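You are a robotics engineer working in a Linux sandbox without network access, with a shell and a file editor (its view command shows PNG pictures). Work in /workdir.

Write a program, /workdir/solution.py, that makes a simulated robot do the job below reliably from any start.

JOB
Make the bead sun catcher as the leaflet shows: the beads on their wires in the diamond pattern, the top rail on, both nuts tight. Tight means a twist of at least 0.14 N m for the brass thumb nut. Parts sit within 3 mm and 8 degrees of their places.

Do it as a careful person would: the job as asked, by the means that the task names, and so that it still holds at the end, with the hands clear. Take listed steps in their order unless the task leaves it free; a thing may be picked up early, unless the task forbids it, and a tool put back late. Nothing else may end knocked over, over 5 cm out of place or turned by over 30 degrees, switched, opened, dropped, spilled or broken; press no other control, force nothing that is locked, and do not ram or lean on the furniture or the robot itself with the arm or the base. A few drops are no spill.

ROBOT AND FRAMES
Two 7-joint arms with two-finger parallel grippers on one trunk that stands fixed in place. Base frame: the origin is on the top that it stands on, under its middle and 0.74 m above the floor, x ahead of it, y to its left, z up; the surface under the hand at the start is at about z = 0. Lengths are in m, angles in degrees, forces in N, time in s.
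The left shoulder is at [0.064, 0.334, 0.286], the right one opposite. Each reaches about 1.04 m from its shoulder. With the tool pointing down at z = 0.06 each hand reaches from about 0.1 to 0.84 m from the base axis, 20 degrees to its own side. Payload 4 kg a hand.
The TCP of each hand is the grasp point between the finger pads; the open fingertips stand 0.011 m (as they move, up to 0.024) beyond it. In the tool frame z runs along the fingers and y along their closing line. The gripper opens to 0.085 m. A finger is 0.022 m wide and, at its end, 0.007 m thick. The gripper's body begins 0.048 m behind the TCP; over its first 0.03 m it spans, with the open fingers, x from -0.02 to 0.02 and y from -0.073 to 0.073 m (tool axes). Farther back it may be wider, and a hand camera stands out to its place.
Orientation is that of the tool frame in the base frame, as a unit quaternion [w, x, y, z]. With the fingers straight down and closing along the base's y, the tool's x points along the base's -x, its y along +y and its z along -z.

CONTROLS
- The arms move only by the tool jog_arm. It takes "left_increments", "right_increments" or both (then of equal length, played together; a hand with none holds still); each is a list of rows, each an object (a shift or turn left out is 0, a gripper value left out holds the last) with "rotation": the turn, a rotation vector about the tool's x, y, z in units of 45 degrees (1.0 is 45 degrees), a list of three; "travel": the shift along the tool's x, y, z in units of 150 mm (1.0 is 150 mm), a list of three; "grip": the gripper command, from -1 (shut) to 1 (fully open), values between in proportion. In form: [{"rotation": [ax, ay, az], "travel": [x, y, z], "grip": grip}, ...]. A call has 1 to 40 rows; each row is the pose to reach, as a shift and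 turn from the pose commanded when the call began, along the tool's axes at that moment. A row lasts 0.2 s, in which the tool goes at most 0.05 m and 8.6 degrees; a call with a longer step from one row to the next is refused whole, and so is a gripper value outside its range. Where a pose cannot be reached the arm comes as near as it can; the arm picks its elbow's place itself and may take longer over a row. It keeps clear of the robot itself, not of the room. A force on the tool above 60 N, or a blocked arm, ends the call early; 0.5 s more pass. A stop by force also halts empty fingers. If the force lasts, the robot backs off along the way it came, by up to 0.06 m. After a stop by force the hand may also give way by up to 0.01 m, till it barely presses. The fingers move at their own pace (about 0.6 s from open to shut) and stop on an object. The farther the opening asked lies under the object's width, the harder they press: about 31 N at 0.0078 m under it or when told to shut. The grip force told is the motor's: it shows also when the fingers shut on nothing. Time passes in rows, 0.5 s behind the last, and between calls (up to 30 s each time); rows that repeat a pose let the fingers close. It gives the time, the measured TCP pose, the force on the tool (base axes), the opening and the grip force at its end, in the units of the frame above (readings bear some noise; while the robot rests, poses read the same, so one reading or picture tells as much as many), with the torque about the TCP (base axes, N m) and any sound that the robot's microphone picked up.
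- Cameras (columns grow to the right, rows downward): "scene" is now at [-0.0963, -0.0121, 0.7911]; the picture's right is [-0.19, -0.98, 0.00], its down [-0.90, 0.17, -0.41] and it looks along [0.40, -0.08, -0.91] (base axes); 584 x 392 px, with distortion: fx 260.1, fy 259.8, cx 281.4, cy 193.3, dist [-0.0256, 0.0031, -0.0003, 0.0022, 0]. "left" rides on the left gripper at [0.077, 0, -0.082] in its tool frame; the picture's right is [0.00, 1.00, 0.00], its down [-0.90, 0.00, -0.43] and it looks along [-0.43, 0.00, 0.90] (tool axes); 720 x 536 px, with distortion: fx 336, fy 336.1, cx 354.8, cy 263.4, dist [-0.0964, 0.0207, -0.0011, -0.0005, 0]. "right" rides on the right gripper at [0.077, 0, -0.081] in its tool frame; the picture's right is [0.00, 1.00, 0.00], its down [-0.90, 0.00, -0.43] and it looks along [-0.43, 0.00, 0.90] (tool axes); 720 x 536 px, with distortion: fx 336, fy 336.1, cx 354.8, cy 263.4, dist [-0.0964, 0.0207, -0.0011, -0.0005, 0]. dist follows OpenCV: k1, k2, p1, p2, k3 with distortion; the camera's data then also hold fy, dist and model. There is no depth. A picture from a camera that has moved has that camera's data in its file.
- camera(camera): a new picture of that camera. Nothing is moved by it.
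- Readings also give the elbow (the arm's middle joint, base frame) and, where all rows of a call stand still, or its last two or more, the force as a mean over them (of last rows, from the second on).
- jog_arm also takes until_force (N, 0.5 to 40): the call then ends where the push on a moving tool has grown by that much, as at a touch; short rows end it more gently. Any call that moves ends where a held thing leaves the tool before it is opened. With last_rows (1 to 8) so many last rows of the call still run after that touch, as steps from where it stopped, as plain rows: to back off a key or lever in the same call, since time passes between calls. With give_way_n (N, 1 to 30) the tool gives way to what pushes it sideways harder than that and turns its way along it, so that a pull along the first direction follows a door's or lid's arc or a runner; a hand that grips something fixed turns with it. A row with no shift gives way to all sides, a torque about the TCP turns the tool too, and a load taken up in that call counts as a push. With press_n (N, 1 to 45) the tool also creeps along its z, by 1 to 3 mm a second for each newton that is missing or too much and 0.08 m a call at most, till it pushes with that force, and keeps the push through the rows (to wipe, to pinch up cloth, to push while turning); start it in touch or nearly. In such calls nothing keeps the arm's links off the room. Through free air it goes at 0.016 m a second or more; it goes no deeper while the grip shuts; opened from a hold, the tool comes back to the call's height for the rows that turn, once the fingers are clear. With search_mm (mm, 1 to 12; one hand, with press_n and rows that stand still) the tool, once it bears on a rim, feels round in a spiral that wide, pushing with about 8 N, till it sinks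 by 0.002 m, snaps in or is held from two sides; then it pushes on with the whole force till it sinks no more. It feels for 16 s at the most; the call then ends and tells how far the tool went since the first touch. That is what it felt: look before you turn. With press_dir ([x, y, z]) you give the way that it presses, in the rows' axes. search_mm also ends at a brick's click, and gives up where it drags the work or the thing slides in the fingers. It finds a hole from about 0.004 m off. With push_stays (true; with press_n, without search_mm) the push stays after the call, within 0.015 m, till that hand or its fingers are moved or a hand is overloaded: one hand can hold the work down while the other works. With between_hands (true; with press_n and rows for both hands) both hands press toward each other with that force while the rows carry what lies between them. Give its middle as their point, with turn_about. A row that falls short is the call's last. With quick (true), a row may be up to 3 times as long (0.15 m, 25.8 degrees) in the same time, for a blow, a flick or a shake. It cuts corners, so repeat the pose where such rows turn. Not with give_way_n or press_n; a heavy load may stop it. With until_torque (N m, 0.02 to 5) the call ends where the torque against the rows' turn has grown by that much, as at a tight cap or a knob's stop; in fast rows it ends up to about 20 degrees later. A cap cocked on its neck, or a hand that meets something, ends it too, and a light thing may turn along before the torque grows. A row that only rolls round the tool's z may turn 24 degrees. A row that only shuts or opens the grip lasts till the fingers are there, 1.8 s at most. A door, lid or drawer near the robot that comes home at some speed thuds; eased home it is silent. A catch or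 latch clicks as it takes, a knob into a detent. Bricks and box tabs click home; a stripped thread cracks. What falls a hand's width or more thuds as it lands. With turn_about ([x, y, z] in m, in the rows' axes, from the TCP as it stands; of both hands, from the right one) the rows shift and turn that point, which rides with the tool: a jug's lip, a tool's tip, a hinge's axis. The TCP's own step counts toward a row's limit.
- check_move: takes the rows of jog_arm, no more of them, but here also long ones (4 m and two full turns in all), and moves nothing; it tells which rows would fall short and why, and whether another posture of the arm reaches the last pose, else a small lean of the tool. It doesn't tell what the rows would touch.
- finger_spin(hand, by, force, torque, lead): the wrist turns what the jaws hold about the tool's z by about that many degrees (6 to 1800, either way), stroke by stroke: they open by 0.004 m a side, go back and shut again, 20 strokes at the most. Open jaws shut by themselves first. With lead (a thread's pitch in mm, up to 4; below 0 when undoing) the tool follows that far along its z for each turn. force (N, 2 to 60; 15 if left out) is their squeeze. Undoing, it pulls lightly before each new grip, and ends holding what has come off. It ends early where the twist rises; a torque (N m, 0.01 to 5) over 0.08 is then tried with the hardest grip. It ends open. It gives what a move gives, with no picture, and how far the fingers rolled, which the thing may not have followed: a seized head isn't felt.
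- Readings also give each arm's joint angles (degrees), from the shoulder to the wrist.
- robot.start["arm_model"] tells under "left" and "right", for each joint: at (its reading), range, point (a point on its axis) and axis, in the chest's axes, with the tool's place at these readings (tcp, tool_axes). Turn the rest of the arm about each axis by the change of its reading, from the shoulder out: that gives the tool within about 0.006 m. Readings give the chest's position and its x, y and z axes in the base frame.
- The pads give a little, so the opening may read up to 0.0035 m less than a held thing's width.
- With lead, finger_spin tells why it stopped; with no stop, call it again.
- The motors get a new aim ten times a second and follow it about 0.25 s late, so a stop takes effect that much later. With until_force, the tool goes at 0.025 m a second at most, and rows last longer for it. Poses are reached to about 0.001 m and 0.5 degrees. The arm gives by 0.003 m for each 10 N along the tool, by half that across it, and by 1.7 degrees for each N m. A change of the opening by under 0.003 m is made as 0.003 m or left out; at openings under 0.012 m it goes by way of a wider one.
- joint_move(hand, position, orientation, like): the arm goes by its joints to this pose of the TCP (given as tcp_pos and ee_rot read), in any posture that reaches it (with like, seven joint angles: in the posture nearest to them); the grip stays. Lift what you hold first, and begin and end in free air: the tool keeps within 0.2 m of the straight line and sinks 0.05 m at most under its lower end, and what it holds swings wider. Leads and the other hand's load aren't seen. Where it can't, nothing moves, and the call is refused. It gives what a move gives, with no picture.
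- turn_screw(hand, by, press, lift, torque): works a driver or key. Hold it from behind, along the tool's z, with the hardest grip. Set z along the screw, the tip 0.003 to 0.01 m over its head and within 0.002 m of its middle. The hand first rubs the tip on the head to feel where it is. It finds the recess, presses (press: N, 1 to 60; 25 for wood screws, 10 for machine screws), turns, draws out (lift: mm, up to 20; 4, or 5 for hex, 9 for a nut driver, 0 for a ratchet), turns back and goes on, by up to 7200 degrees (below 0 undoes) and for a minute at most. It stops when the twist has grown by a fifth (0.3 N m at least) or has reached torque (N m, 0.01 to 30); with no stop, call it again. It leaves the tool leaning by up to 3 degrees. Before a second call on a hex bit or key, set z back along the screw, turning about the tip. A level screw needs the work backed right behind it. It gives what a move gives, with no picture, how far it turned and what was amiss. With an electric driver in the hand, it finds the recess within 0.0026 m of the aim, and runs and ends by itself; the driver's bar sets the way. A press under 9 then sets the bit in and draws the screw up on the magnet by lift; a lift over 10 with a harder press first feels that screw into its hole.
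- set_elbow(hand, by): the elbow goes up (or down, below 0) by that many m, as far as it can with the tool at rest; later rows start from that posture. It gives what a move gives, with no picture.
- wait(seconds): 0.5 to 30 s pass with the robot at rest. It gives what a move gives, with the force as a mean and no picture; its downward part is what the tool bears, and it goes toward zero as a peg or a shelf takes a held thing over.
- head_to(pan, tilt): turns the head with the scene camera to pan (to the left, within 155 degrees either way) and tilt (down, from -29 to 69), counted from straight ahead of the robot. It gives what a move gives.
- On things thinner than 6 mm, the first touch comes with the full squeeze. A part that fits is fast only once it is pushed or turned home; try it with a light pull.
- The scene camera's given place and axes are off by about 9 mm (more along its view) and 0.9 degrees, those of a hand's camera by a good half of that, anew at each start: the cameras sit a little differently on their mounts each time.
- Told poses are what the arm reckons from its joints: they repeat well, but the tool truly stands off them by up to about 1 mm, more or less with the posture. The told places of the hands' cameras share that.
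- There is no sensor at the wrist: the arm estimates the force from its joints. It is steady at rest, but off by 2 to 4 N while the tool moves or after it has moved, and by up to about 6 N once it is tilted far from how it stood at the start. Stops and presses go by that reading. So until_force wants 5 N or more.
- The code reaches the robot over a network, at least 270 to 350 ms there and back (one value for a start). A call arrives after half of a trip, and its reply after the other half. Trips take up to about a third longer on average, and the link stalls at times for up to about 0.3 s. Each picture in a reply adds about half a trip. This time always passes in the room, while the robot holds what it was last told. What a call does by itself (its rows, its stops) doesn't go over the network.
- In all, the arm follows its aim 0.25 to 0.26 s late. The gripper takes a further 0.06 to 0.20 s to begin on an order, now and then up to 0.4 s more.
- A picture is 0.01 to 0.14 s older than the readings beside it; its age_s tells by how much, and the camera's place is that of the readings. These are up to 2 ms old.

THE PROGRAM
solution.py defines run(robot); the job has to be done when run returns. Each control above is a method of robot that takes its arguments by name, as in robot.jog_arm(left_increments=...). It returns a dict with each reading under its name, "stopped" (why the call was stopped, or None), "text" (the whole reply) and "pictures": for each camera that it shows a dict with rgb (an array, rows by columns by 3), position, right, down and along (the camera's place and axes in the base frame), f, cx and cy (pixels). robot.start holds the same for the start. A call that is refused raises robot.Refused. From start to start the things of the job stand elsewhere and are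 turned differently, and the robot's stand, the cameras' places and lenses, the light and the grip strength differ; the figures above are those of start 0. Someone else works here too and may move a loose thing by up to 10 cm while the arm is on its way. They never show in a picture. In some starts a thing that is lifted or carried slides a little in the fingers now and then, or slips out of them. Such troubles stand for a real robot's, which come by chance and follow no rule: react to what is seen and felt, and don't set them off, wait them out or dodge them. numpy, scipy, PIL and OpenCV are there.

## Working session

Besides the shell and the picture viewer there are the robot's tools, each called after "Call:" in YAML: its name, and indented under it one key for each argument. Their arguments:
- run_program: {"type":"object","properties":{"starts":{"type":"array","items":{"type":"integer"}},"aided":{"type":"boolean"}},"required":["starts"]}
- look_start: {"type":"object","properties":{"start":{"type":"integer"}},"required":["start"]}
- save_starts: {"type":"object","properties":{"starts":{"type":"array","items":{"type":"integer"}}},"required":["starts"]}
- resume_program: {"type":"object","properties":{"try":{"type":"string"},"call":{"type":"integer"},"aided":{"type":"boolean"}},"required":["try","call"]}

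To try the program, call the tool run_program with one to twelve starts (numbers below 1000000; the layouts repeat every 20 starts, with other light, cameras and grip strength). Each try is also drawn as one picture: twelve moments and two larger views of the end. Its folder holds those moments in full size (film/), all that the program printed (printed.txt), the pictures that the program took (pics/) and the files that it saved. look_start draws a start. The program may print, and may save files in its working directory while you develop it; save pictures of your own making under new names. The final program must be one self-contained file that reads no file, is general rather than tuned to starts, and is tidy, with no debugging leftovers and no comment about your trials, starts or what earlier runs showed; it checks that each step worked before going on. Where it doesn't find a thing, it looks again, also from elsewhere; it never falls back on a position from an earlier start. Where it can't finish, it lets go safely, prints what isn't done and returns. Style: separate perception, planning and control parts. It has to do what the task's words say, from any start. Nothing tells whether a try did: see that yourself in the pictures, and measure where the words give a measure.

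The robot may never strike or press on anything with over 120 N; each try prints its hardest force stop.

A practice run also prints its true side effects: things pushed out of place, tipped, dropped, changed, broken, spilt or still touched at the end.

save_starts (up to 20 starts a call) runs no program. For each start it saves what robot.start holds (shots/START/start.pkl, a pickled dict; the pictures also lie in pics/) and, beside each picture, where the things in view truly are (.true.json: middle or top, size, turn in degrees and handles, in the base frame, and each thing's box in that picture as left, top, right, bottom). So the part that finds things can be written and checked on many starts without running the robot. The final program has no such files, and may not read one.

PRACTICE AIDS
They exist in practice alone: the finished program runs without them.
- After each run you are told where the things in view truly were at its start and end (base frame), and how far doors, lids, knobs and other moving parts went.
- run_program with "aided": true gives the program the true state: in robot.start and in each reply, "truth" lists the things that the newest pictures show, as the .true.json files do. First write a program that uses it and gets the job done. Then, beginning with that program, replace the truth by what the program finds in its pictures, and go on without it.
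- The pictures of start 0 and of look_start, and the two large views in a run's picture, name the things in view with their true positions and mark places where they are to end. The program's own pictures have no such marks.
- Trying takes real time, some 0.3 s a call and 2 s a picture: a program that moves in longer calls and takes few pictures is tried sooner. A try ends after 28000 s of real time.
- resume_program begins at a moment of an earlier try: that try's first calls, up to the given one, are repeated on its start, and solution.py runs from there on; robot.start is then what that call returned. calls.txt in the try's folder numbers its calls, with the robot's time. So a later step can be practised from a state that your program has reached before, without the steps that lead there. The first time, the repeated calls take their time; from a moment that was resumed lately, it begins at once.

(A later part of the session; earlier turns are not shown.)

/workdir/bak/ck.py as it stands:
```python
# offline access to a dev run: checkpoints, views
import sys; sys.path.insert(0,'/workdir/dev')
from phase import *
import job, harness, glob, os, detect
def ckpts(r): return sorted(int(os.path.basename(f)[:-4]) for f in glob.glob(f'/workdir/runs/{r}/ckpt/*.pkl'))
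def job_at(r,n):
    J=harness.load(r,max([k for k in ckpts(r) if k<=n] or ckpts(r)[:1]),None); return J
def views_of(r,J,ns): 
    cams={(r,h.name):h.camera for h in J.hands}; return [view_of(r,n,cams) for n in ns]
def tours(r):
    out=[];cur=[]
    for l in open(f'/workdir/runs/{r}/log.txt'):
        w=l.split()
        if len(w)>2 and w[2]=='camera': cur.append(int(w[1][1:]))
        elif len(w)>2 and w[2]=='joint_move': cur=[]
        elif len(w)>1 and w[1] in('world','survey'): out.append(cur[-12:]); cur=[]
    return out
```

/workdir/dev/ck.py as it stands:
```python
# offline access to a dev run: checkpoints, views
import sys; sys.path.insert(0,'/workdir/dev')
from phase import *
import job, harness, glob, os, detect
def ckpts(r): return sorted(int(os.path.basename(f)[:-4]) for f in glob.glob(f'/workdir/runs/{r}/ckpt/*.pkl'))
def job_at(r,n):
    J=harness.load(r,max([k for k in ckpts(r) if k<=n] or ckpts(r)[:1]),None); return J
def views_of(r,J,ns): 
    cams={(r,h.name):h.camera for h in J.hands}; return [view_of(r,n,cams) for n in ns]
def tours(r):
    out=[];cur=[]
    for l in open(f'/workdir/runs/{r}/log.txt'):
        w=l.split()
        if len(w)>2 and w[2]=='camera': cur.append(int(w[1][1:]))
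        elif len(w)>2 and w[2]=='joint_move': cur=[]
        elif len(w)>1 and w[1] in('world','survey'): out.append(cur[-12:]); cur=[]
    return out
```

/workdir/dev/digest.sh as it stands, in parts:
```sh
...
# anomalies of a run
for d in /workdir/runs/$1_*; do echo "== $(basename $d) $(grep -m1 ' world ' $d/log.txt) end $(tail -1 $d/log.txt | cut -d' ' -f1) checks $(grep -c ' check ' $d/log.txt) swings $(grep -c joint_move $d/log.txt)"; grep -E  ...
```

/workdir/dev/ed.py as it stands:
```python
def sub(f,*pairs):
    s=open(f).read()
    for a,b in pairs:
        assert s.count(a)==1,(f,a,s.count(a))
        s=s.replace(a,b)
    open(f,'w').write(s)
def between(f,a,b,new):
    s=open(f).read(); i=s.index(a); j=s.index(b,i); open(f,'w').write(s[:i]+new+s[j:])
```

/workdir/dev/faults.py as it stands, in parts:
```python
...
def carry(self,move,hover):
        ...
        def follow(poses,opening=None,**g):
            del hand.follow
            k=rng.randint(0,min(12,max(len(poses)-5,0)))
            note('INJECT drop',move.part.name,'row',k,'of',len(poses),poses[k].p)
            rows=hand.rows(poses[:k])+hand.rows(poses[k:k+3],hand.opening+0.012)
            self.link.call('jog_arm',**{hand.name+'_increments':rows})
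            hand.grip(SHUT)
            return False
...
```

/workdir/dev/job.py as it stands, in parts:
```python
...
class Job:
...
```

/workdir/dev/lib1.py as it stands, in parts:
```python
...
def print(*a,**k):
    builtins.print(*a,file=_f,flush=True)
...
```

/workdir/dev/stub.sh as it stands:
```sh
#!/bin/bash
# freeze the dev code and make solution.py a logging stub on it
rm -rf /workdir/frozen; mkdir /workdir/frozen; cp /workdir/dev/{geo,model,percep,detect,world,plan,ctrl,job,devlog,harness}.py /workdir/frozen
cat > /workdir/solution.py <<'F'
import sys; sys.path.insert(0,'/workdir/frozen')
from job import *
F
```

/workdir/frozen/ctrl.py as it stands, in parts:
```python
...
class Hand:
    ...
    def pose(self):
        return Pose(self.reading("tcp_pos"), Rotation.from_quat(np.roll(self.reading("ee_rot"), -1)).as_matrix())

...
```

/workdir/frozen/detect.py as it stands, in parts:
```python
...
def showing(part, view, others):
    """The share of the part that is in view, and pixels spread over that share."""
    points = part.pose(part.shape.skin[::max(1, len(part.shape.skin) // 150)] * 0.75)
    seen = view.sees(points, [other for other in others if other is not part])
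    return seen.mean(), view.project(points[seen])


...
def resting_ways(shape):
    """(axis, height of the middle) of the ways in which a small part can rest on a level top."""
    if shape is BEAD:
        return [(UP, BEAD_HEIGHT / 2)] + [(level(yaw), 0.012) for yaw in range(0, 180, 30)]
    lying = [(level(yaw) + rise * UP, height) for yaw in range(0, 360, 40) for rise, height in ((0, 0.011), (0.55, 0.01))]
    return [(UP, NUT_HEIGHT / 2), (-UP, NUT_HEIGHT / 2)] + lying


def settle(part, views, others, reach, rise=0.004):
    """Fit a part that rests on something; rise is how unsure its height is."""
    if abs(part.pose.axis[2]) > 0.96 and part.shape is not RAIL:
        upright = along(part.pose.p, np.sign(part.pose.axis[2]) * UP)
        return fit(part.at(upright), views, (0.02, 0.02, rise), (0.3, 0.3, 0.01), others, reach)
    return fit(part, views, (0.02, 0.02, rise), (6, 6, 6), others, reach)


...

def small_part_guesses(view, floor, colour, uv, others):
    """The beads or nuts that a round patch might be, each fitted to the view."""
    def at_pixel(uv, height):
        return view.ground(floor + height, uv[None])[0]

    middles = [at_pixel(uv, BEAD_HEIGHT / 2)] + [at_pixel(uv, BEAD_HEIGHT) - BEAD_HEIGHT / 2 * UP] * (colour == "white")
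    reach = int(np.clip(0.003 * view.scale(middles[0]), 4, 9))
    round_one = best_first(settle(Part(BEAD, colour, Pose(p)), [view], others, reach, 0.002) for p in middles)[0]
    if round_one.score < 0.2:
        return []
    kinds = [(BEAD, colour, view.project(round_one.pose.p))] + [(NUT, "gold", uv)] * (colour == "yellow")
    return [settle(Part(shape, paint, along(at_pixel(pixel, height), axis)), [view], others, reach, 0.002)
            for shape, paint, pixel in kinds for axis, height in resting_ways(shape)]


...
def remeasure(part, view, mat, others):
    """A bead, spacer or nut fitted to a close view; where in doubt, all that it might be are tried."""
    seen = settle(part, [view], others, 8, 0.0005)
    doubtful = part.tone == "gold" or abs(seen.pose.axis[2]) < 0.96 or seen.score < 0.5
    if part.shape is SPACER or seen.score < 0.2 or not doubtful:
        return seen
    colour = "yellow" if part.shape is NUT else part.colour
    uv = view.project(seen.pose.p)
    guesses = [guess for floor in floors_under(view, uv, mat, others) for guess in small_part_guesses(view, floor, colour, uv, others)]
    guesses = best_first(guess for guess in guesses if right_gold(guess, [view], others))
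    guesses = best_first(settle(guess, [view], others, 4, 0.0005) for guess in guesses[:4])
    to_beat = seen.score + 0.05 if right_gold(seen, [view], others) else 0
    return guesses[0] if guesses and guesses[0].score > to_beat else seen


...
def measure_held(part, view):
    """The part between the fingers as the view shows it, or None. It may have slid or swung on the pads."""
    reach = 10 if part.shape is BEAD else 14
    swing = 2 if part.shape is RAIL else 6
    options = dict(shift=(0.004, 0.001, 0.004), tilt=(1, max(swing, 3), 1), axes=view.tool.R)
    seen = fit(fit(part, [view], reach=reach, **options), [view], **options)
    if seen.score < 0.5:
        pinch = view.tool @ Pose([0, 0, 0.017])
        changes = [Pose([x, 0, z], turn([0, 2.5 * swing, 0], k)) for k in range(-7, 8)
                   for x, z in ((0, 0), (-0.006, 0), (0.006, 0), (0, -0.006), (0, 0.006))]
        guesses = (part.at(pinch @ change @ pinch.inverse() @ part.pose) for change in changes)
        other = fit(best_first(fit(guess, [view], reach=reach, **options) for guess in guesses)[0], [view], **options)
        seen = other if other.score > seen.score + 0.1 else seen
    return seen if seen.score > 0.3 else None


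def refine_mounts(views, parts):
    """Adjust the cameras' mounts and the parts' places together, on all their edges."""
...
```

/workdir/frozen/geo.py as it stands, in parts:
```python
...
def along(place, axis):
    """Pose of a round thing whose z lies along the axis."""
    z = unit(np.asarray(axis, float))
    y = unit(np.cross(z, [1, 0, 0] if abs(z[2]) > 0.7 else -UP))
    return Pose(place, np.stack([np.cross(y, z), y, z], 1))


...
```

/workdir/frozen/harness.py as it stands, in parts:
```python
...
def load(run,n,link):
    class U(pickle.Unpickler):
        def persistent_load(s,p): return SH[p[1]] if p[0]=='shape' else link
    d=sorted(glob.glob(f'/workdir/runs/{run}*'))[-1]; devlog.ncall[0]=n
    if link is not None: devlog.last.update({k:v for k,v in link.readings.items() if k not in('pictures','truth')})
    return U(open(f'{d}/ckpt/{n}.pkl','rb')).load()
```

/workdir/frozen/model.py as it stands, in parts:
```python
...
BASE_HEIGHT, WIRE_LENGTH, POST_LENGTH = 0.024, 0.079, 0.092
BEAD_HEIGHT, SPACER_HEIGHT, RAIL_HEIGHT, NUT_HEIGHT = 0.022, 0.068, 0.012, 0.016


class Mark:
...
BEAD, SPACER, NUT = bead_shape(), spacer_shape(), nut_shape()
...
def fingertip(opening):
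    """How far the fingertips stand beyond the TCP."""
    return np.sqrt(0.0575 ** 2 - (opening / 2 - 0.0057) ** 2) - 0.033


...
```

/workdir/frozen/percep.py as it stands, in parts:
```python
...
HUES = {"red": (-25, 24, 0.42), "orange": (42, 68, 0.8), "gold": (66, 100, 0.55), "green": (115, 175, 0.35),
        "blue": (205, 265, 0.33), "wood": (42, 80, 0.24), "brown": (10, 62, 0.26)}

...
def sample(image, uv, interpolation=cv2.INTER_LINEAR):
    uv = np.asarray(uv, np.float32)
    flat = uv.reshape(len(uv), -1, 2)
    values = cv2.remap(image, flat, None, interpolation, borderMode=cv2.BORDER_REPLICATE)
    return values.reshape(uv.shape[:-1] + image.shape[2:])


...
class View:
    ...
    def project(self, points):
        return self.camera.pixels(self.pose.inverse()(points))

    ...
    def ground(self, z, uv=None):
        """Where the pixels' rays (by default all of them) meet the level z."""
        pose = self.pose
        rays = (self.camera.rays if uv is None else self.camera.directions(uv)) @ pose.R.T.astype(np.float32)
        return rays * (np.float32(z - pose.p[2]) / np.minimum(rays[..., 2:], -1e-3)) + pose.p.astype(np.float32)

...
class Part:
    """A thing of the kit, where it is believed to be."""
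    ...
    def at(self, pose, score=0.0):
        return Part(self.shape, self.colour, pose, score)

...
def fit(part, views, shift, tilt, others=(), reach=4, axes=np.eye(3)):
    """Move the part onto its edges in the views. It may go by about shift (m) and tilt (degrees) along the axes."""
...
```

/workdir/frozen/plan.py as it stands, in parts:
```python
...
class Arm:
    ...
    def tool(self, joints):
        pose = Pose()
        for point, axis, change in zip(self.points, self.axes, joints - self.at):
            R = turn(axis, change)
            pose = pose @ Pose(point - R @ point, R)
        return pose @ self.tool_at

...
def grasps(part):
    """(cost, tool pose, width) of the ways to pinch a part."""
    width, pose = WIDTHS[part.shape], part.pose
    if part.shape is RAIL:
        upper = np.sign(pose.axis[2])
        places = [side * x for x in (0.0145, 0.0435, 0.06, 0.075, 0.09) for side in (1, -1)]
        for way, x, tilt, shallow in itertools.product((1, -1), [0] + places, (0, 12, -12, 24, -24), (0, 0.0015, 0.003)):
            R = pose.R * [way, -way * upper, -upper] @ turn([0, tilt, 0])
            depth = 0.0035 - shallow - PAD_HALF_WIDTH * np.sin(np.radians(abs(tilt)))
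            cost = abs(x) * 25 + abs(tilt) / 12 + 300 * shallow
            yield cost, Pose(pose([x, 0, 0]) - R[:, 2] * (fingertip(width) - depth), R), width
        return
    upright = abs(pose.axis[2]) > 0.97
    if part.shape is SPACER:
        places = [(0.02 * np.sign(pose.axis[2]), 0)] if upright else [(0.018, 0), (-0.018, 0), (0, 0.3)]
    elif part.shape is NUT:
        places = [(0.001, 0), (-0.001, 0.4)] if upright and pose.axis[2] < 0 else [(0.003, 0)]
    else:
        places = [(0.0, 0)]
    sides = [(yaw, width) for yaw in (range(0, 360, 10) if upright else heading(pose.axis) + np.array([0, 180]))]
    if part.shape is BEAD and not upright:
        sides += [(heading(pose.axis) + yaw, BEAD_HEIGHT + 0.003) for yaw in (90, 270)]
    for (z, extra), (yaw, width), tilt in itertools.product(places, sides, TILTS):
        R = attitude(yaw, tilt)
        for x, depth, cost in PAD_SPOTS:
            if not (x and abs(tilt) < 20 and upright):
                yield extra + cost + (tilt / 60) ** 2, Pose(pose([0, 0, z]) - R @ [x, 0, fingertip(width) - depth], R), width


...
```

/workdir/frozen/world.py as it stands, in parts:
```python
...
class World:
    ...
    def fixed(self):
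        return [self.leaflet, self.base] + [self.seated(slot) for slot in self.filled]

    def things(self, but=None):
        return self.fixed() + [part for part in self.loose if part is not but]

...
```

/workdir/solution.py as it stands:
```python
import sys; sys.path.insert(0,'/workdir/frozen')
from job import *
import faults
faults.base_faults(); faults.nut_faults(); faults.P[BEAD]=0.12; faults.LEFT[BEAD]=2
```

```bash
cd /workdir/dev; python - <<'E'
from ed import *
sub('model.py',
("BEAD_HEIGHT, SPACER_HEIGHT, RAIL_HEIGHT, NUT_HEIGHT = 0.022, 0.068, 0.012, 0.016\n",
 "BEAD_HEIGHT, SPACER_HEIGHT, RAIL_HEIGHT, NUT_HEIGHT = 0.022, 0.068, 0.012, 0.016\nNUT_HEAD_MIDDLE = 0.003\n"))
sub('plan.py',("else [(0.003, 0)]","else [(NUT_HEAD_MIDDLE, 0)]"))
sub('detect.py',
("""def small_part_guesses(view""",'''def standing_nut(part):
    return part.shape is NUT and abs(part.pose.axis[2]) > 0.96


def turned_over(nut, view, held=False):
    """A standing nut fitted the other way up, with its head on the same line of sight."""
    head, axis = nut.pose([0, 0, NUT_HEAD_MIDDLE]), nut.pose.axis
    if not held:
        head = view.ground(head[2] - 2 * NUT_HEAD_MIDDLE * axis[2], view.project(head[None]))[0]
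    other = nut.at(along(head + NUT_HEAD_MIDDLE * axis, -axis))
    return fit(other, [view], (0.004, 0.004, 0.004), (3, 3, 3), reach=10) if held else settle(other, [view], (), 6, 0.0005)


def true_way_up(part, view, held=False):
    """The part, or the nut turned over if it fits about as well: a raised collar's edges are faint."""
    if not standing_nut(part):
        return part
    return max(part, turned_over(part, view, held), key=lambda nut: nut.score - 0.05 * nut.pose.axis[2])


def small_part_guesses(view'''),
("""    return [settle(Part(shape, paint, along(at_pixel(pixel, height), axis)), [view], others, reach, 0.002)
            for shape, paint, pixel in kinds for axis, height in resting_ways(shape)]
""","""    guesses = [settle(Part(shape, paint, along(at_pixel(pixel, height), axis)), [view], others, reach, 0.002)
               for shape, paint, pixel in kinds for axis, height in resting_ways(shape)]
    return guesses + [turned_over(guess, view) for guess in guesses if standing_nut(guess)]
"""),
("    return guesses[0] if guesses and guesses[0].score > to_beat else seen\n",
 "    return true_way_up(guesses[0] if guesses and guesses[0].score > to_beat else seen, view)\n"),
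("    return seen if seen.score > 0.3 else None\n\n\ndef refine","    return true_way_up(seen, view, held=True) if seen.score > 0.3 else None\n\n\ndef refine"))
E
cat > t_nut4.py <<'E'
from ck import *
from detect import *
import pickle,collections,sys
C=collections.Counter()
for r,n,kind,p,ax in pickle.load(open('/tmp/nutcases.pkl','rb'))[int(sys.argv[1])::2]:
    J=job_at(r,n); v,=views_of(r,J,[n]); W=J.world; others=W.fixed()
    flipped=ax[2]<-0.96 or r=='023_start19' and 576<=n<=660 and abs(ax[2])>0.96
    if kind=='table': s=remeasure(Part(NUT,'gold',along(p,ax)),v,W.mat,others)
    else: s=measure_held(Part(NUT,'gold',along(v.tool([0,0,fingertip(0.022)-0.004]),-v.tool.axis)),v)
    want=-1 if flipped else int(abs(ax[2])>0.96); got='none' if s is None else 'bead' if s.shape is BEAD else int(np.sign(s.pose.axis[2])*(abs(s.pose.axis[2])>0.96))
    C[kind,want,got]+=1
    if want!=got: print(r,n,kind,want,got,s and round(s.score,2))
print(dict(C))
E
(python t_nut4.py 0 > /tmp/f0 2>&1 & python t_nut4.py 1 > /tmp/f1 2>&1; wait); cat /tmp/f0 /tmp/f1 | cut -c1-300
```

```text
016_start22 175 table 1 bead 0.39
{('held', 1, 1): 75, ('table', 1, 1): 43, ('table', 0, 0): 18, ('table', 1, 'bead'): 1, ('table', -1, -1): 7, ('held', -1, -1): 4}
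{('held', 1, 1): 37, ('table', 0, 0): 25, ('table', 1, 1): 74, ('table', -1, -1): 8, ('held', -1, -1): 3}
```

```bash
cd /workdir/dev; cat > t_hue.py <<'E'
from ck import *
from detect import *
import collections
H=collections.defaultdict(list)
for d in sorted(glob.glob('/workdir/runs/01[5-9]_*')+glob.glob('/workdir/runs/02[1-3]_*')):
    r=os.path.basename(d)
    if not os.path.exists(d+'/ckpt'): continue
    try: J=job_at(r,0); T=tours(r)[0]
    except Exception: continue
    W=J.world; V=views_of(r,J,T)
    for p in W.loose:
        if p.shape is not BEAD: continue
        for cam in {id(v.camera) for v in V}:
            t=[]
            for v in V:
                if id(v.camera)!=cam: continue
                s,uv=showing(p,v,W.things())
                if s>0.9: t.append(np.median(sample(v.tint,uv),axis=0))
            if t:
                t=np.median(t,axis=0); H[p.colour].append((np.degrees(np.arctan2(t[1],t[0]))%360-360*(p.colour=='red' and t[1]<0),np.hypot(*t)))
for c,a in H.items():
    a=np.array(a); print(c,len(a),'hue',np.percentile(a[:,0],[0,2,50,98,100]).round(0),'chroma',np.percentile(a[:,1],[0,2,50,98,100]).round(2))
E
python t_hue.py
```

```text
red 281 hue [-1.  1.  4.  6.  8.] chroma [0.59 0.73 0.97 1.11 1.23]
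blue 301 hue [241. 243. 247. 254. 259.] chroma [0.47 0.51 0.64 0.75 0.79]
green 69 hue [130. 133. 137. 141. 141.] chroma [0.55 0.57 0.64 0.87 0.88]
orange 57 hue [36. 38. 49. 54. 55.] chroma [0.67 0.73 0.98 1.1  1.14]
yellow 77 hue [78. 78. 81. 83. 83.] chroma [1.11 1.12 1.28 1.49 1.52]
white 424 hue [  6.  18.  84. 202. 358.] chroma [0.   0.01 0.03 0.09 0.11]
```

```bash
cd /workdir; sed -i 's/"blue": (205, 265, 0.33)/"blue": (205, 280, 0.33)/' dev/percep.py; grep -c "205, 280" dev/percep.py
cat >> dev/faults.py <<'E'
def skip_beads():
    init0=Job.__init__
    def init(self,robot): init0(self,robot); self.steps=self.steps[3:]
    Job.__init__=init
E
dev/stub.sh; cp dev/faults.py frozen/; printf "import faults\nfaults.skip_beads(); faults.P.update({SPACER:0.5,RAIL:0.7,NUT:0.8}); faults.LEFT.update({SPACER:2,RAIL:2,NUT:4})\n" >> solution.py; python -c "import solution"
```

```text
1
```

Call:
run_program:
  starts: [0,4,7,12]
  aided: true

```text
start 0: the program ran to its end; ended at 1159 s after 437 calls; force stops 0; side effects: none; picture: runs/024_start0/film.png
truly, at the start (base frame, m): sun catcher base middle [0.305, -0.087, 0.068], turned 88.0 degrees; blue resin bead middle [0.145, -0.051, 0.021], turned 98.0 degrees; white resin bead middle [0.261, 0.281, 0.011], turned 89.0 degrees; red resin bead middle [0.29, -0.349, 0.021], turned 58.0 degrees; white resin bead middle [0.247, 0.217, 0.021], turned 135.0 degrees; blue resin bead middle [0.176, 0.137, 0.021], turned -26.0 degrees; red resin bead middle [0.393, 0.279, 0.011], turned -29.0 degrees; yellow resin bead middle [0.396, -0.212, 0.021], turned 139.0 degrees; red resin bead middle [0.093, 0.196, 0.011], turned -52.0 degrees; white resin bead middle [0.336, -0.247, 0.021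], turned 70.0 degrees; blue resin bead middle [0.246, 0.117, 0.021], turned 102.0 degrees; white resin bead middle [0.234, -0.273, 0.021], turned -11.0 degrees; red resin bead middle [0.381, 0.162, 0.021], turned 23.0 degrees; white resin bead middle [0.412, -0.404, 0.011], turned -96.0 degrees; blue resin bead middle [0.345, 0.258, 0.021], turned 105.0 degrees; pale top rail middle [0.088, -0.012, 0.006], turned 89.0 degrees
truly, at the end (base frame, m): sun catcher base middle [0.304, -0.086, 0.068], turned 86.0 degrees; blue resin bead middle [0.145, -0.051, 0.021], turned 98.0 degrees; white resin bead middle [0.261, 0.281, 0.011], turned 89.0 degrees; red resin bead middle [0.29, -0.349, 0.021], turned 58.0 degrees; white resin bead middle [0.247, 0.217, 0.021], turned 135.0 degrees; blue resin bead middle [0.176, 0.137, 0.021], turned -26.0 degrees; white resin bead middle [0.144, -0.405, 0.011], turned -54.0 degrees; red resin bead middle [0.393, 0.279, 0.011], turned -29.0 degrees; yellow resin bead middle [0.396, -0.212, 0.021], turned 139.0 degrees; red resin bead middle [0.047, 0.217, 0.011], turned -64.0 degrees; white resin bead middle [0.336, -0.247, 0.021], turned 70.0 degrees; blue resin bead middle [0.302, 0.047, 0.021], turned 87.0 degrees; white resin bead middle [0.234, -0.273, 0.021], turned -11.0 degrees; red resin bead middle [0.381, 0.162, 0.021], turned 23.0 degrees; white resin bead middle [0.412, -0.404, 0.011], turned -96.0 degrees; blue resin bead middle [0.345, 0.258, 0.021], turned 105.0 degrees
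Not done: nut 2 is not on.

start 4: the program ran to its end; ended at 903 s after 264 calls; force stops 0; side effects: none; picture: runs/024_start4/film.png
truly, at the start (base frame, m): sun catcher base middle [0.35, 0.007, 0.068], turned -90.0 degrees; blue resin bead middle [0.165, -0.108, 0.011], turned 54.0 degrees; white resin bead middle [0.487, 0.287, 0.012], turned 100.0 degrees; red resin bead middle [0.287, -0.217, 0.021], turned -90.0 degrees; white resin bead middle [0.399, 0.337, 0.012], turned -3.0 degrees; blue resin bead middle [0.169, 0.315, 0.012], turned 92.0 degrees; white resin bead middle [0.144, -0.211, 0.011], turned -149.0 degrees; red resin bead middle [0.483, 0.221, 0.011], turned 93.0 degrees; yellow resin bead middle [0.354, -0.257, 0.021], turned -17.0 degrees; red resin bead middle [0.382, 0.208, 0.021], turned 10.0 degrees; white resin bead middle [0.512, -0.088, 0.011], turned 84.0 degrees; blue resin bead middle [0.297, 0.178, 0.021], turned 28.0 degrees; white resin bead middle [0.144, -0.276, 0.011], turned -64.0 degrees; red resin bead middle [0.194, 0.266, 0.021], turned 6.0 degrees; white resin bead middle [0.315, -0.316, 0.011], turned 137.0 degrees; blue resin bead middle [0.432, 0.157, 0.021], turned 102.0 degrees
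truly, at the end (base frame, m): sun catcher base middle [0.351, 0.008, 0.068], turned -91.0 degrees; blue resin bead middle [0.165, -0.108, 0.011], turned 54.0 degrees; white resin bead middle [0.487, 0.287, 0.012], turned 101.0 degrees; red resin bead middle [0.287, -0.217, 0.021], turned -90.0 degrees; white resin bead middle [0.399, 0.337, 0.012], turned -3.0 degrees; blue resin bead middle [0.169, 0.315, 0.012], turned 92.0 degrees; white resin bead middle [0.144, -0.211, 0.011], turned -149.0 degrees; red resin bead middle [0.483, 0.221, 0.011], turned 93.0 degrees; yellow resin bead middle [0.354, -0.257, 0.021], turned -17.0 degrees; red resin bead middle [0.382, 0.208, 0.021], turned 10.0 degrees; white resin bead middle [0.512, -0.088, 0.011], turned 84.0 degrees; blue resin bead middle [0.297, 0.178, 0.021], turned 28.0 degrees; white resin bead middle [0.144, -0.276, 0.011], turned -64.0 degrees; red resin bead middle [0.194, 0.266, 0.021], turned 6.0 degrees; white resin bead middle [0.315, -0.316, 0.011], turned 137.0 degrees; blue resin bead middle [0.432, 0.157, 0.021], turned 102.0 degrees
The sun catcher is made and both nuts are tight.

start 7: the program ran to its end; ended at 930 s after 287 calls; force stops 0; side effects: none; picture: runs/024_start7/film.png
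truly, at the start (base frame, m): sun catcher base middle [0.35, 0.007, 0.068], turned -90.0 degrees; blue resin bead middle [0.175, -0.288, 0.011], turned 71.0 degrees; white resin bead middle [0.237, 0.123, 0.021], turned 47.0 degrees; red resin bead middle [0.291, -0.326, 0.012], turned -174.0 degrees; white resin bead middle [0.323, 0.244, 0.021], turned 21.0 degrees; blue resin bead middle [0.463, 0.305, 0.021], turned 35.0 degrees; white resin bead middle [0.214, -0.207, 0.021], turned -162.0 degrees; red resin bead middle [0.175, 0.132, 0.011], turned -105.0 degrees; yellow resin bead middle [0.423, 0.052, 0.021], turned -76.0 degrees; red resin bead middle [0.417, 0.275, 0.021], turned -130.0 degrees; white resin bead middle [0.361, -0.234, 0.021], turned 89.0 degrees; blue resin bead middle [0.461, 0.201, 0.021], turned -178.0 degrees; white resin bead middle [0.235, -0.354, 0.011], turned 80.0 degrees; red resin bead middle [0.255, 0.273, 0.021], turned -50.0 degrees; white resin bead middle [0.373, -0.321, 0.011], turned 152.0 degrees; blue resin bead middle [0.178, 0.189, 0.011], turned 163.0 degrees
truly, at the end (base frame, m): sun catcher base middle [0.357, 0.006, 0.068], turned -93.0 degrees; blue resin bead middle [0.175, -0.288, 0.011], turned 71.0 degrees; white resin bead middle [0.237, 0.123, 0.021], turned 47.0 degrees; red resin bead middle [0.291, -0.326, 0.012], turned -174.0 degrees; white resin bead middle [0.323, 0.244, 0.021], turned 21.0 degrees; blue resin bead middle [0.463, 0.305, 0.021], turned 35.0 degrees; white resin bead middle [0.214, -0.207, 0.021], turned -162.0 degrees; red resin bead middle [0.175, 0.132, 0.011], turned -105.0 degrees; yellow resin bead middle [0.423, 0.052, 0.021], turned -76.0 degrees; red resin bead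 middle [0.417, 0.275, 0.021], turned -130.0 degrees; white resin bead middle [0.361, -0.234, 0.021], turned 89.0 degrees; blue resin bead middle [0.461, 0.201, 0.021], turned -178.0 degrees; white resin bead middle [0.235, -0.354, 0.011], turned 80.0 degrees; red resin bead middle [0.255, 0.273, 0.021], turned -50.0 degrees; white resin bead middle [0.373, -0.321, 0.011], turned 152.0 degrees; blue resin bead middle [0.178, 0.189, 0.011], turned 163.0 degrees
The sun catcher is made and both nuts are tight.

start 12: the program ran to its end; ended at 1130 s after 371 calls; force stops 0; side effects: none; picture: runs/024_start12/film.png
truly, at the start (base frame, m): sun catcher base middle [0.35, 0.057, 0.068], turned -90.0 degrees; blue resin bead middle [0.214, -0.266, 0.011], turned 89.0 degrees; white resin bead middle [0.287, 0.18, 0.021], turned 18.0 degrees; red resin bead middle [0.356, -0.294, 0.011], turned 43.0 degrees; white resin bead middle [0.476, 0.381, 0.011], turned -15.0 degrees; blue resin bead middle [0.484, 0.323, 0.011], turned -56.0 degrees; white resin bead middle [0.165, -0.299, 0.011], turned 109.0 degrees; red resin bead middle [0.287, 0.268, 0.021], turned -85.0 degrees; yellow resin bead middle [0.347, -0.162, 0.021], turned -143.0 degrees; red resin bead middle [0.219, 0.189, 0.021], turned -166.0 degrees; white resin bead middle [0.429, -0.126, 0.021], turned -151.0 degrees; blue resin bead middle [0.274, 0.227, 0.021], turned 175.0 degrees; white resin bead middle [0.217, -0.099, 0.021], turned -4.0 degrees; red resin bead middle [0.202, 0.268, 0.021], turned -25.0 degrees; white resin bead middle [0.291, -0.242, 0.021], turned -78.0 degrees; blue resin bead middle [0.514, 0.212, 0.011], turned -99.0 degrees
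truly, at the end (base frame, m): sun catcher base middle [0.351, 0.072, 0.068], turned -96.0 degrees; blue resin bead middle [0.214, -0.266, 0.011], turned 89.0 degrees; white resin bead middle [0.287, 0.18, 0.021], turned 18.0 degrees; red resin bead middle [0.356, -0.294, 0.011], turned 43.0 degrees; white resin bead middle [0.476, 0.381, 0.011], turned -15.0 degrees; blue resin bead middle [0.484, 0.323, 0.011], turned -56.0 degrees; white resin bead middle [0.165, -0.299, 0.011], turned 109.0 degrees; red resin bead middle [0.287, 0.268, 0.021], turned -85.0 degrees; yellow resin bead middle [0.347, -0.162, 0.021], turned -143.0 degrees; red resin bead middle [0.219, 0.189, 0.021], turned -166.0 degrees; white resin bead middle [0.429, -0.126, 0.021], turned -151.0 degrees; blue resin bead middle [0.274, 0.227, 0.021], turned 175.0 degrees; white resin bead middle [0.217, -0.099, 0.021], turned -4.0 degrees; red resin bead middle [0.202, 0.268, 0.021], turned -25.0 degrees; white resin bead middle [0.291, -0.242, 0.021], turned -78.0 degrees; blue resin bead middle [0.514, 0.212, 0.011], turned -99.0 degrees
The sun catcher is made and both nuts are tight.
```

```bash
cd /workdir
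for d in runs/024_*; do echo "== $(basename $d)"; grep -E "INJECT| new | survey |FAILED|DRAG|PUT BACK|REPLAN|refind|INSPECT|RETURN" $d/log.txt | awk '$1>40' | sed -E 's/INJECT drop/DROP/; s/\[-?0.0000 -?0.0000 -?1.0000\]/up/; s/(0\.[0-9]{2})[0-9]+/\1/g; s/ bead//; s/ of [0-9]+//; s/ row [0-9]+//' | cut -c1-52 | tr '\n' ';' | cut -c1-900; echo; done
```

```text
== 024_start0
92 DROP spacer [0.32 0.09 0.21];135 survey (17 2 2 1);306 DROP nut [0.40 -0.27 0.13];314 new nut [0.37 -0.24 0.01] up 0.49;335 DROP nut [0.23 0.12 0.17];344 new blue [0.30 0.04 0.02] up 0.56;377 survey (17 0 2 0);415 DROP nut [0.19 0.16 0.16];424 new red [0.04 0.21 0.01] up 0.49;424 new nut [0.07 0.19 0.00] up 0.57;471 INSPECT yellow [0.39 -0.21 0.02];538 survey (17 0 2 0);593 DROP nut [0.33 0.01 0.17];602 new nut [0.44 0.01 0.00] up 0.51;640 INSPECT yellow [0.39 -0.21 0.02];702 survey (17 0 2 0);987 INSPECT yellow [0.39 -0.21 0.02];1039 survey (17 0 1 0);1067 INSPECT yellow [0.39 -0.21 0.02];1113 survey (17 0 1 0);1136 INSPECT yellow [0.39 -0.21 0.02];

== 024_start12
93 DROP spacer [0.35 -0.00 0.21];150 survey (17 2 2 1);240 REPLAN [30.0 27.3 0.00] False;305 DROP rail [0.21 0.04 0.16];311 new rail [0.20 0.04 0.02] [-0.05 0.04 0.99] 0.79;327 DROP rail [0.20 0.04 0.13];334 new rail [0.20 0.04 0.02] [-0.13 0.00 0.99] 0.80;379 PICK FAILED 0.00;396 DROP nut [0.33 0.23 0.13];434 survey (17 0 2 0);696 DROP nut [0.35 0.27 0.16];738 survey (17 0 1 0);776 DROP nut [0.39 0.27 0.17];784 new nut [0.40 0.45 0.00] up 0.57;801 DROP nut [0.41 0.39 0.16];841 survey (17 0 1 0);

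== 024_start4
172 PICK FAILED 0.00;189 DROP nut [0.30 0.25 0.16];235 survey (17 0 2 0);266 DROP nut [0.31 0.14 0.16];276 new nut [0.31 0.14 0.02] [0.11 -0.88 0.46] 0.57;290 DROP nut [0.42 0.27 0.16];300 new nut [0.44 0.38 0.00] up 0.66;316 DROP nut [0.42 0.29 0.16];325 new nut [0.43 0.36 0.00] up 0.66;356 new nut [0.41 0.26 0.02] [-0.49 -0.86 0.00] 0.57;

== 024_start7
404 DROP nut [0.22 0.36 0.16];447 survey (17 0 1 0);501 REPLAN [-90.0 32.0 -0.00] False;501 DROP nut [0.24 -0.10 0.13];541 survey (17 0 1 0);575 DROP nut [0.26 -0.11 0.16];582 new nut [0.23 -0.11 0.01] [-0.82 0.22 0.52] 0.48;598 DROP nut [0.33 0.09 0.16];652 survey (17 0 1 0);
```

```bash
cd /workdir; grep -E "MOVE|sharpen|DROP|INJECT| survey |   nut|REVISE|gone" runs/024_start0/log.txt | awk '$1>=424' | sed -E 's/(\.[0-9]{3})[0-9]/\1/g' | cut -c1-130 | head -30; grep -E "camera" runs/024_start0/log.txt | awk '$1>=420 && $1<=545 {printf "%s:%s%s ",$1,$2,substr($4,1,1)}'
```

```text
424 gone red bead [0.093 0.196 0.011] 0.000 1.0
424 MOVE nut 1 left [0.072 0.197 0.008] [120.0 60.0 -0.000] [-150.0 -30.0 0.000] False 15.0
445 sharpen nut [0.072 0.197 0.008] nut [0.072 0.197 0.008] [0.000 -0.000 -1.000] 0.449 (2.0 1.0)
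471 sharpen nut [0.214 -0.040 0.024] nut [0.213 -0.039 0.024] [0.865 0.456 -0.206] 0.188 (0.871 1.0)
496 sharpen yellow bead [0.396 -0.211 0.021] yellow bead [0.396 -0.211 0.021] [-0.000 -0.000 1.000] 0.553 (2.0 1.0)
538 survey (17 0 2 0)
538     nut [0.208 -0.050 0.020] 0.444 0.566
538     nut [0.373 -0.246 0.013] 1.000 0.413
538 MOVE nut 1 right [0.373 -0.246 0.013] [-170.0 0.000 0.000] [-167.0 -0.001 0.000] True 0.661
566 sharpen nut [0.373 -0.246 0.013] nut [0.375 -0.245 0.013] [0.000 0.000 -1.000] 0.385 (2.0 1.0)
566 REVISE failed
566 MOVE nut 1 left [0.208 -0.050 0.020] [9.6 0.000 0.000] [30.0 63.6 -0.000] False 8.1
584 sharpen nut [0.208 -0.050 0.020] nut [0.208 -0.049 0.020] [0.881 0.195 0.430] 0.683 (2.0 1.0)
593 INJECT drop nut row 6 of 54 [0.330 0.016 0.170]
602 MOVE nut 1 left [0.443 0.017 0.008] [160.0 -20.0 -0.000] [-120.0 58.0 -0.000] False 14.2
615 sharpen nut [0.443 0.017 0.008] nut [0.443 0.017 0.008] [0.000 -0.000 -1.000] 0.520 (1.9 1.0)
640 sharpen nut [0.355 0.095 0.028] nut [0.355 0.098 0.028] [-0.485 -0.864 -0.131] 0.123 (0.974 1.0)
662 sharpen yellow bead [0.396 -0.211 0.021] yellow bead [0.396 -0.210 0.022] [-0.000 0.000 1.000] 0.557 (1.2 1.0)
702 survey (17 0 2 0)
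702     nut [0.373 -0.246 0.013] 1.000 0.432
702     nut [0.355 0.105 0.019] 0.548 0.485
702 MOVE nut 1 right [0.373 -0.246 0.013] [-170.0 0.000 0.000] [-166.9 0.002 0.000] True 0.679
722 sharpen nut [0.373 -0.246 0.013] nut [0.375 -0.245 0.013] [0.000 0.000 -1.000] 0.391 (2.0 1.0)
722 REVISE failed
722 MOVE nut 1 right [0.355 0.105 0.019] [53.7 0.000 0.000] [90.0 -44.7 0.000] False 7.3
731 sharpen nut [0.355 0.105 0.019] nut [0.354 0.105 0.019] [-0.524 -0.674 0.519] 0.610 (2.0 1.0)
754 sharpen nut [0.215 -0.039 0.020] nut [0.215 -0.039 0.017] [0.000 0.000 1.000] 0.536 (2.0 1.0)
754 MOVE nut 1 right [0.215 -0.039 0.018] [130.0 0.000 0.000] [103.1 0.000 0.000] True 0.367
760 sharpen nut [0.215 -0.039 0.018] nut [0.214 -0.037 0.017] [0.000 -0.000 1.000] 0.560 (2.0 1.0)
999 sharpen yellow bead [0.396 -0.211 0.021] yellow bead [0.396 -0.210 0.022] [0.000 0.000 1.000] 0.649 (1.1 1.0)
424:#208r 445:#214l 461:#221l 471:#228l 496:#233r 518:#241l 518:#242r 522:#244l 522:#245r 525:#247l 525:#248r 528:#250l 528:#251r 534:#253l 534:#254r 538:#256l 538:#257r 
```

```bash
cd /workdir; ls; ls dev bak; wc -l dev/*.py; cat solution.py; cat dev/build.py; cat dev/stub.sh
```

```text
bak
data
dev
frozen
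mont.py
pics
runs
shots
solution.py
start0
v
bak:
build.py
ck.py
ctrl.py
data.py
detect.py
devlog.py
dims.py
ed.py
geo.py
harness.py
job.py
kin0.py
lib0.py
lib1.py
model.py
ortho.py
percep.py
phase.py
plan.py
prep.py
shots.py
show.py
solution_020.py
t_disc.py
t_plan.py
t_top.py
world.py

dev:
__pycache__
build.py
ck.py
ctrl.py
data.py
detect.py
devlog.py
digest.sh
dims.py
ed.py
faults.py
geo.py
harness.py
job.py
kin0.py
lib0.py
lib1.py
model.py
ortho.py
percep.py
phase.py
plan.py
prep.py
shots.py
show.py
stub.sh
t_disc.py
t_false.py
t_hue.py
t_ledge.py
t_nut.py
t_nut2.py
t_nut3.py
t_nut4.py
t_plan.py
t_top.py
world.py
    15 dev/build.py
    17 dev/ck.py
   172 dev/ctrl.py
    35 dev/data.py
   466 dev/detect.py
    31 dev/devlog.py
    18 dev/dims.py
     8 dev/ed.py
    47 dev/faults.py
   133 dev/geo.py
    18 dev/harness.py
   405 dev/job.py
    23 dev/kin0.py
    42 dev/lib0.py
    51 dev/lib1.py
   131 dev/model.py
    18 dev/ortho.py
   258 dev/percep.py
    23 dev/phase.py
   473 dev/plan.py
    11 dev/prep.py
    14 dev/shots.py
     7 dev/show.py
    25 dev/t_disc.py
    13 dev/t_false.py
    22 dev/t_hue.py
    12 dev/t_ledge.py
    10 dev/t_nut.py
    25 dev/t_nut2.py
    28 dev/t_nut3.py
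    13 dev/t_nut4.py
    32 dev/t_plan.py
     8 dev/t_top.py
   161 dev/world.py
  2765 total
import sys; sys.path.insert(0,'/workdir/frozen')
from job import *
import faults
faults.skip_beads(); faults.P.update({SPACER:0.5,RAIL:0.7,NUT:0.8}); faults.LEFT.update({SPACER:2,RAIL:2,NUT:4})
import re,sys
D='/workdir/dev/'
out='''"""Builds the bead sun catcher.

Perception fits models of the kit's parts to the pictures of the hands' cameras. Planning picks the
hand, the grip and the way of letting go that keep the fingers clear of everything. Control plays the
moves and feels for touches. The job follows the leaflet's steps and checks each part before the next.
"""
'''
for k,f in enumerate('geo model percep detect world plan ctrl job'.split()):
    lines=[l for l in open(D+f+'.py').read().split('\n') if not l.rstrip().endswith('# dev')]
    out+=('' if k==0 else '\n\n')+'\n'.join(lines).strip('\n')+'\n'
out=re.sub(r'\n{4,}','\n\n\n',out)
open(sys.argv[1] if len(sys.argv)>1 else '/workdir/solution.py','w').write(out)
print(len(out.split('\n')),'lines; longest',max(map(len,out.split('\n'))))
#!/bin/bash
# freeze the dev code and make solution.py a logging stub on it
rm -rf /workdir/frozen; mkdir /workdir/frozen; cp /workdir/dev/{geo,model,percep,detect,world,plan,ctrl,job,devlog,harness}.py /workdir/frozen
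cat > /workdir/solution.py <<'F'
import sys; sys.path.insert(0,'/workdir/frozen')
from job import *
F
```

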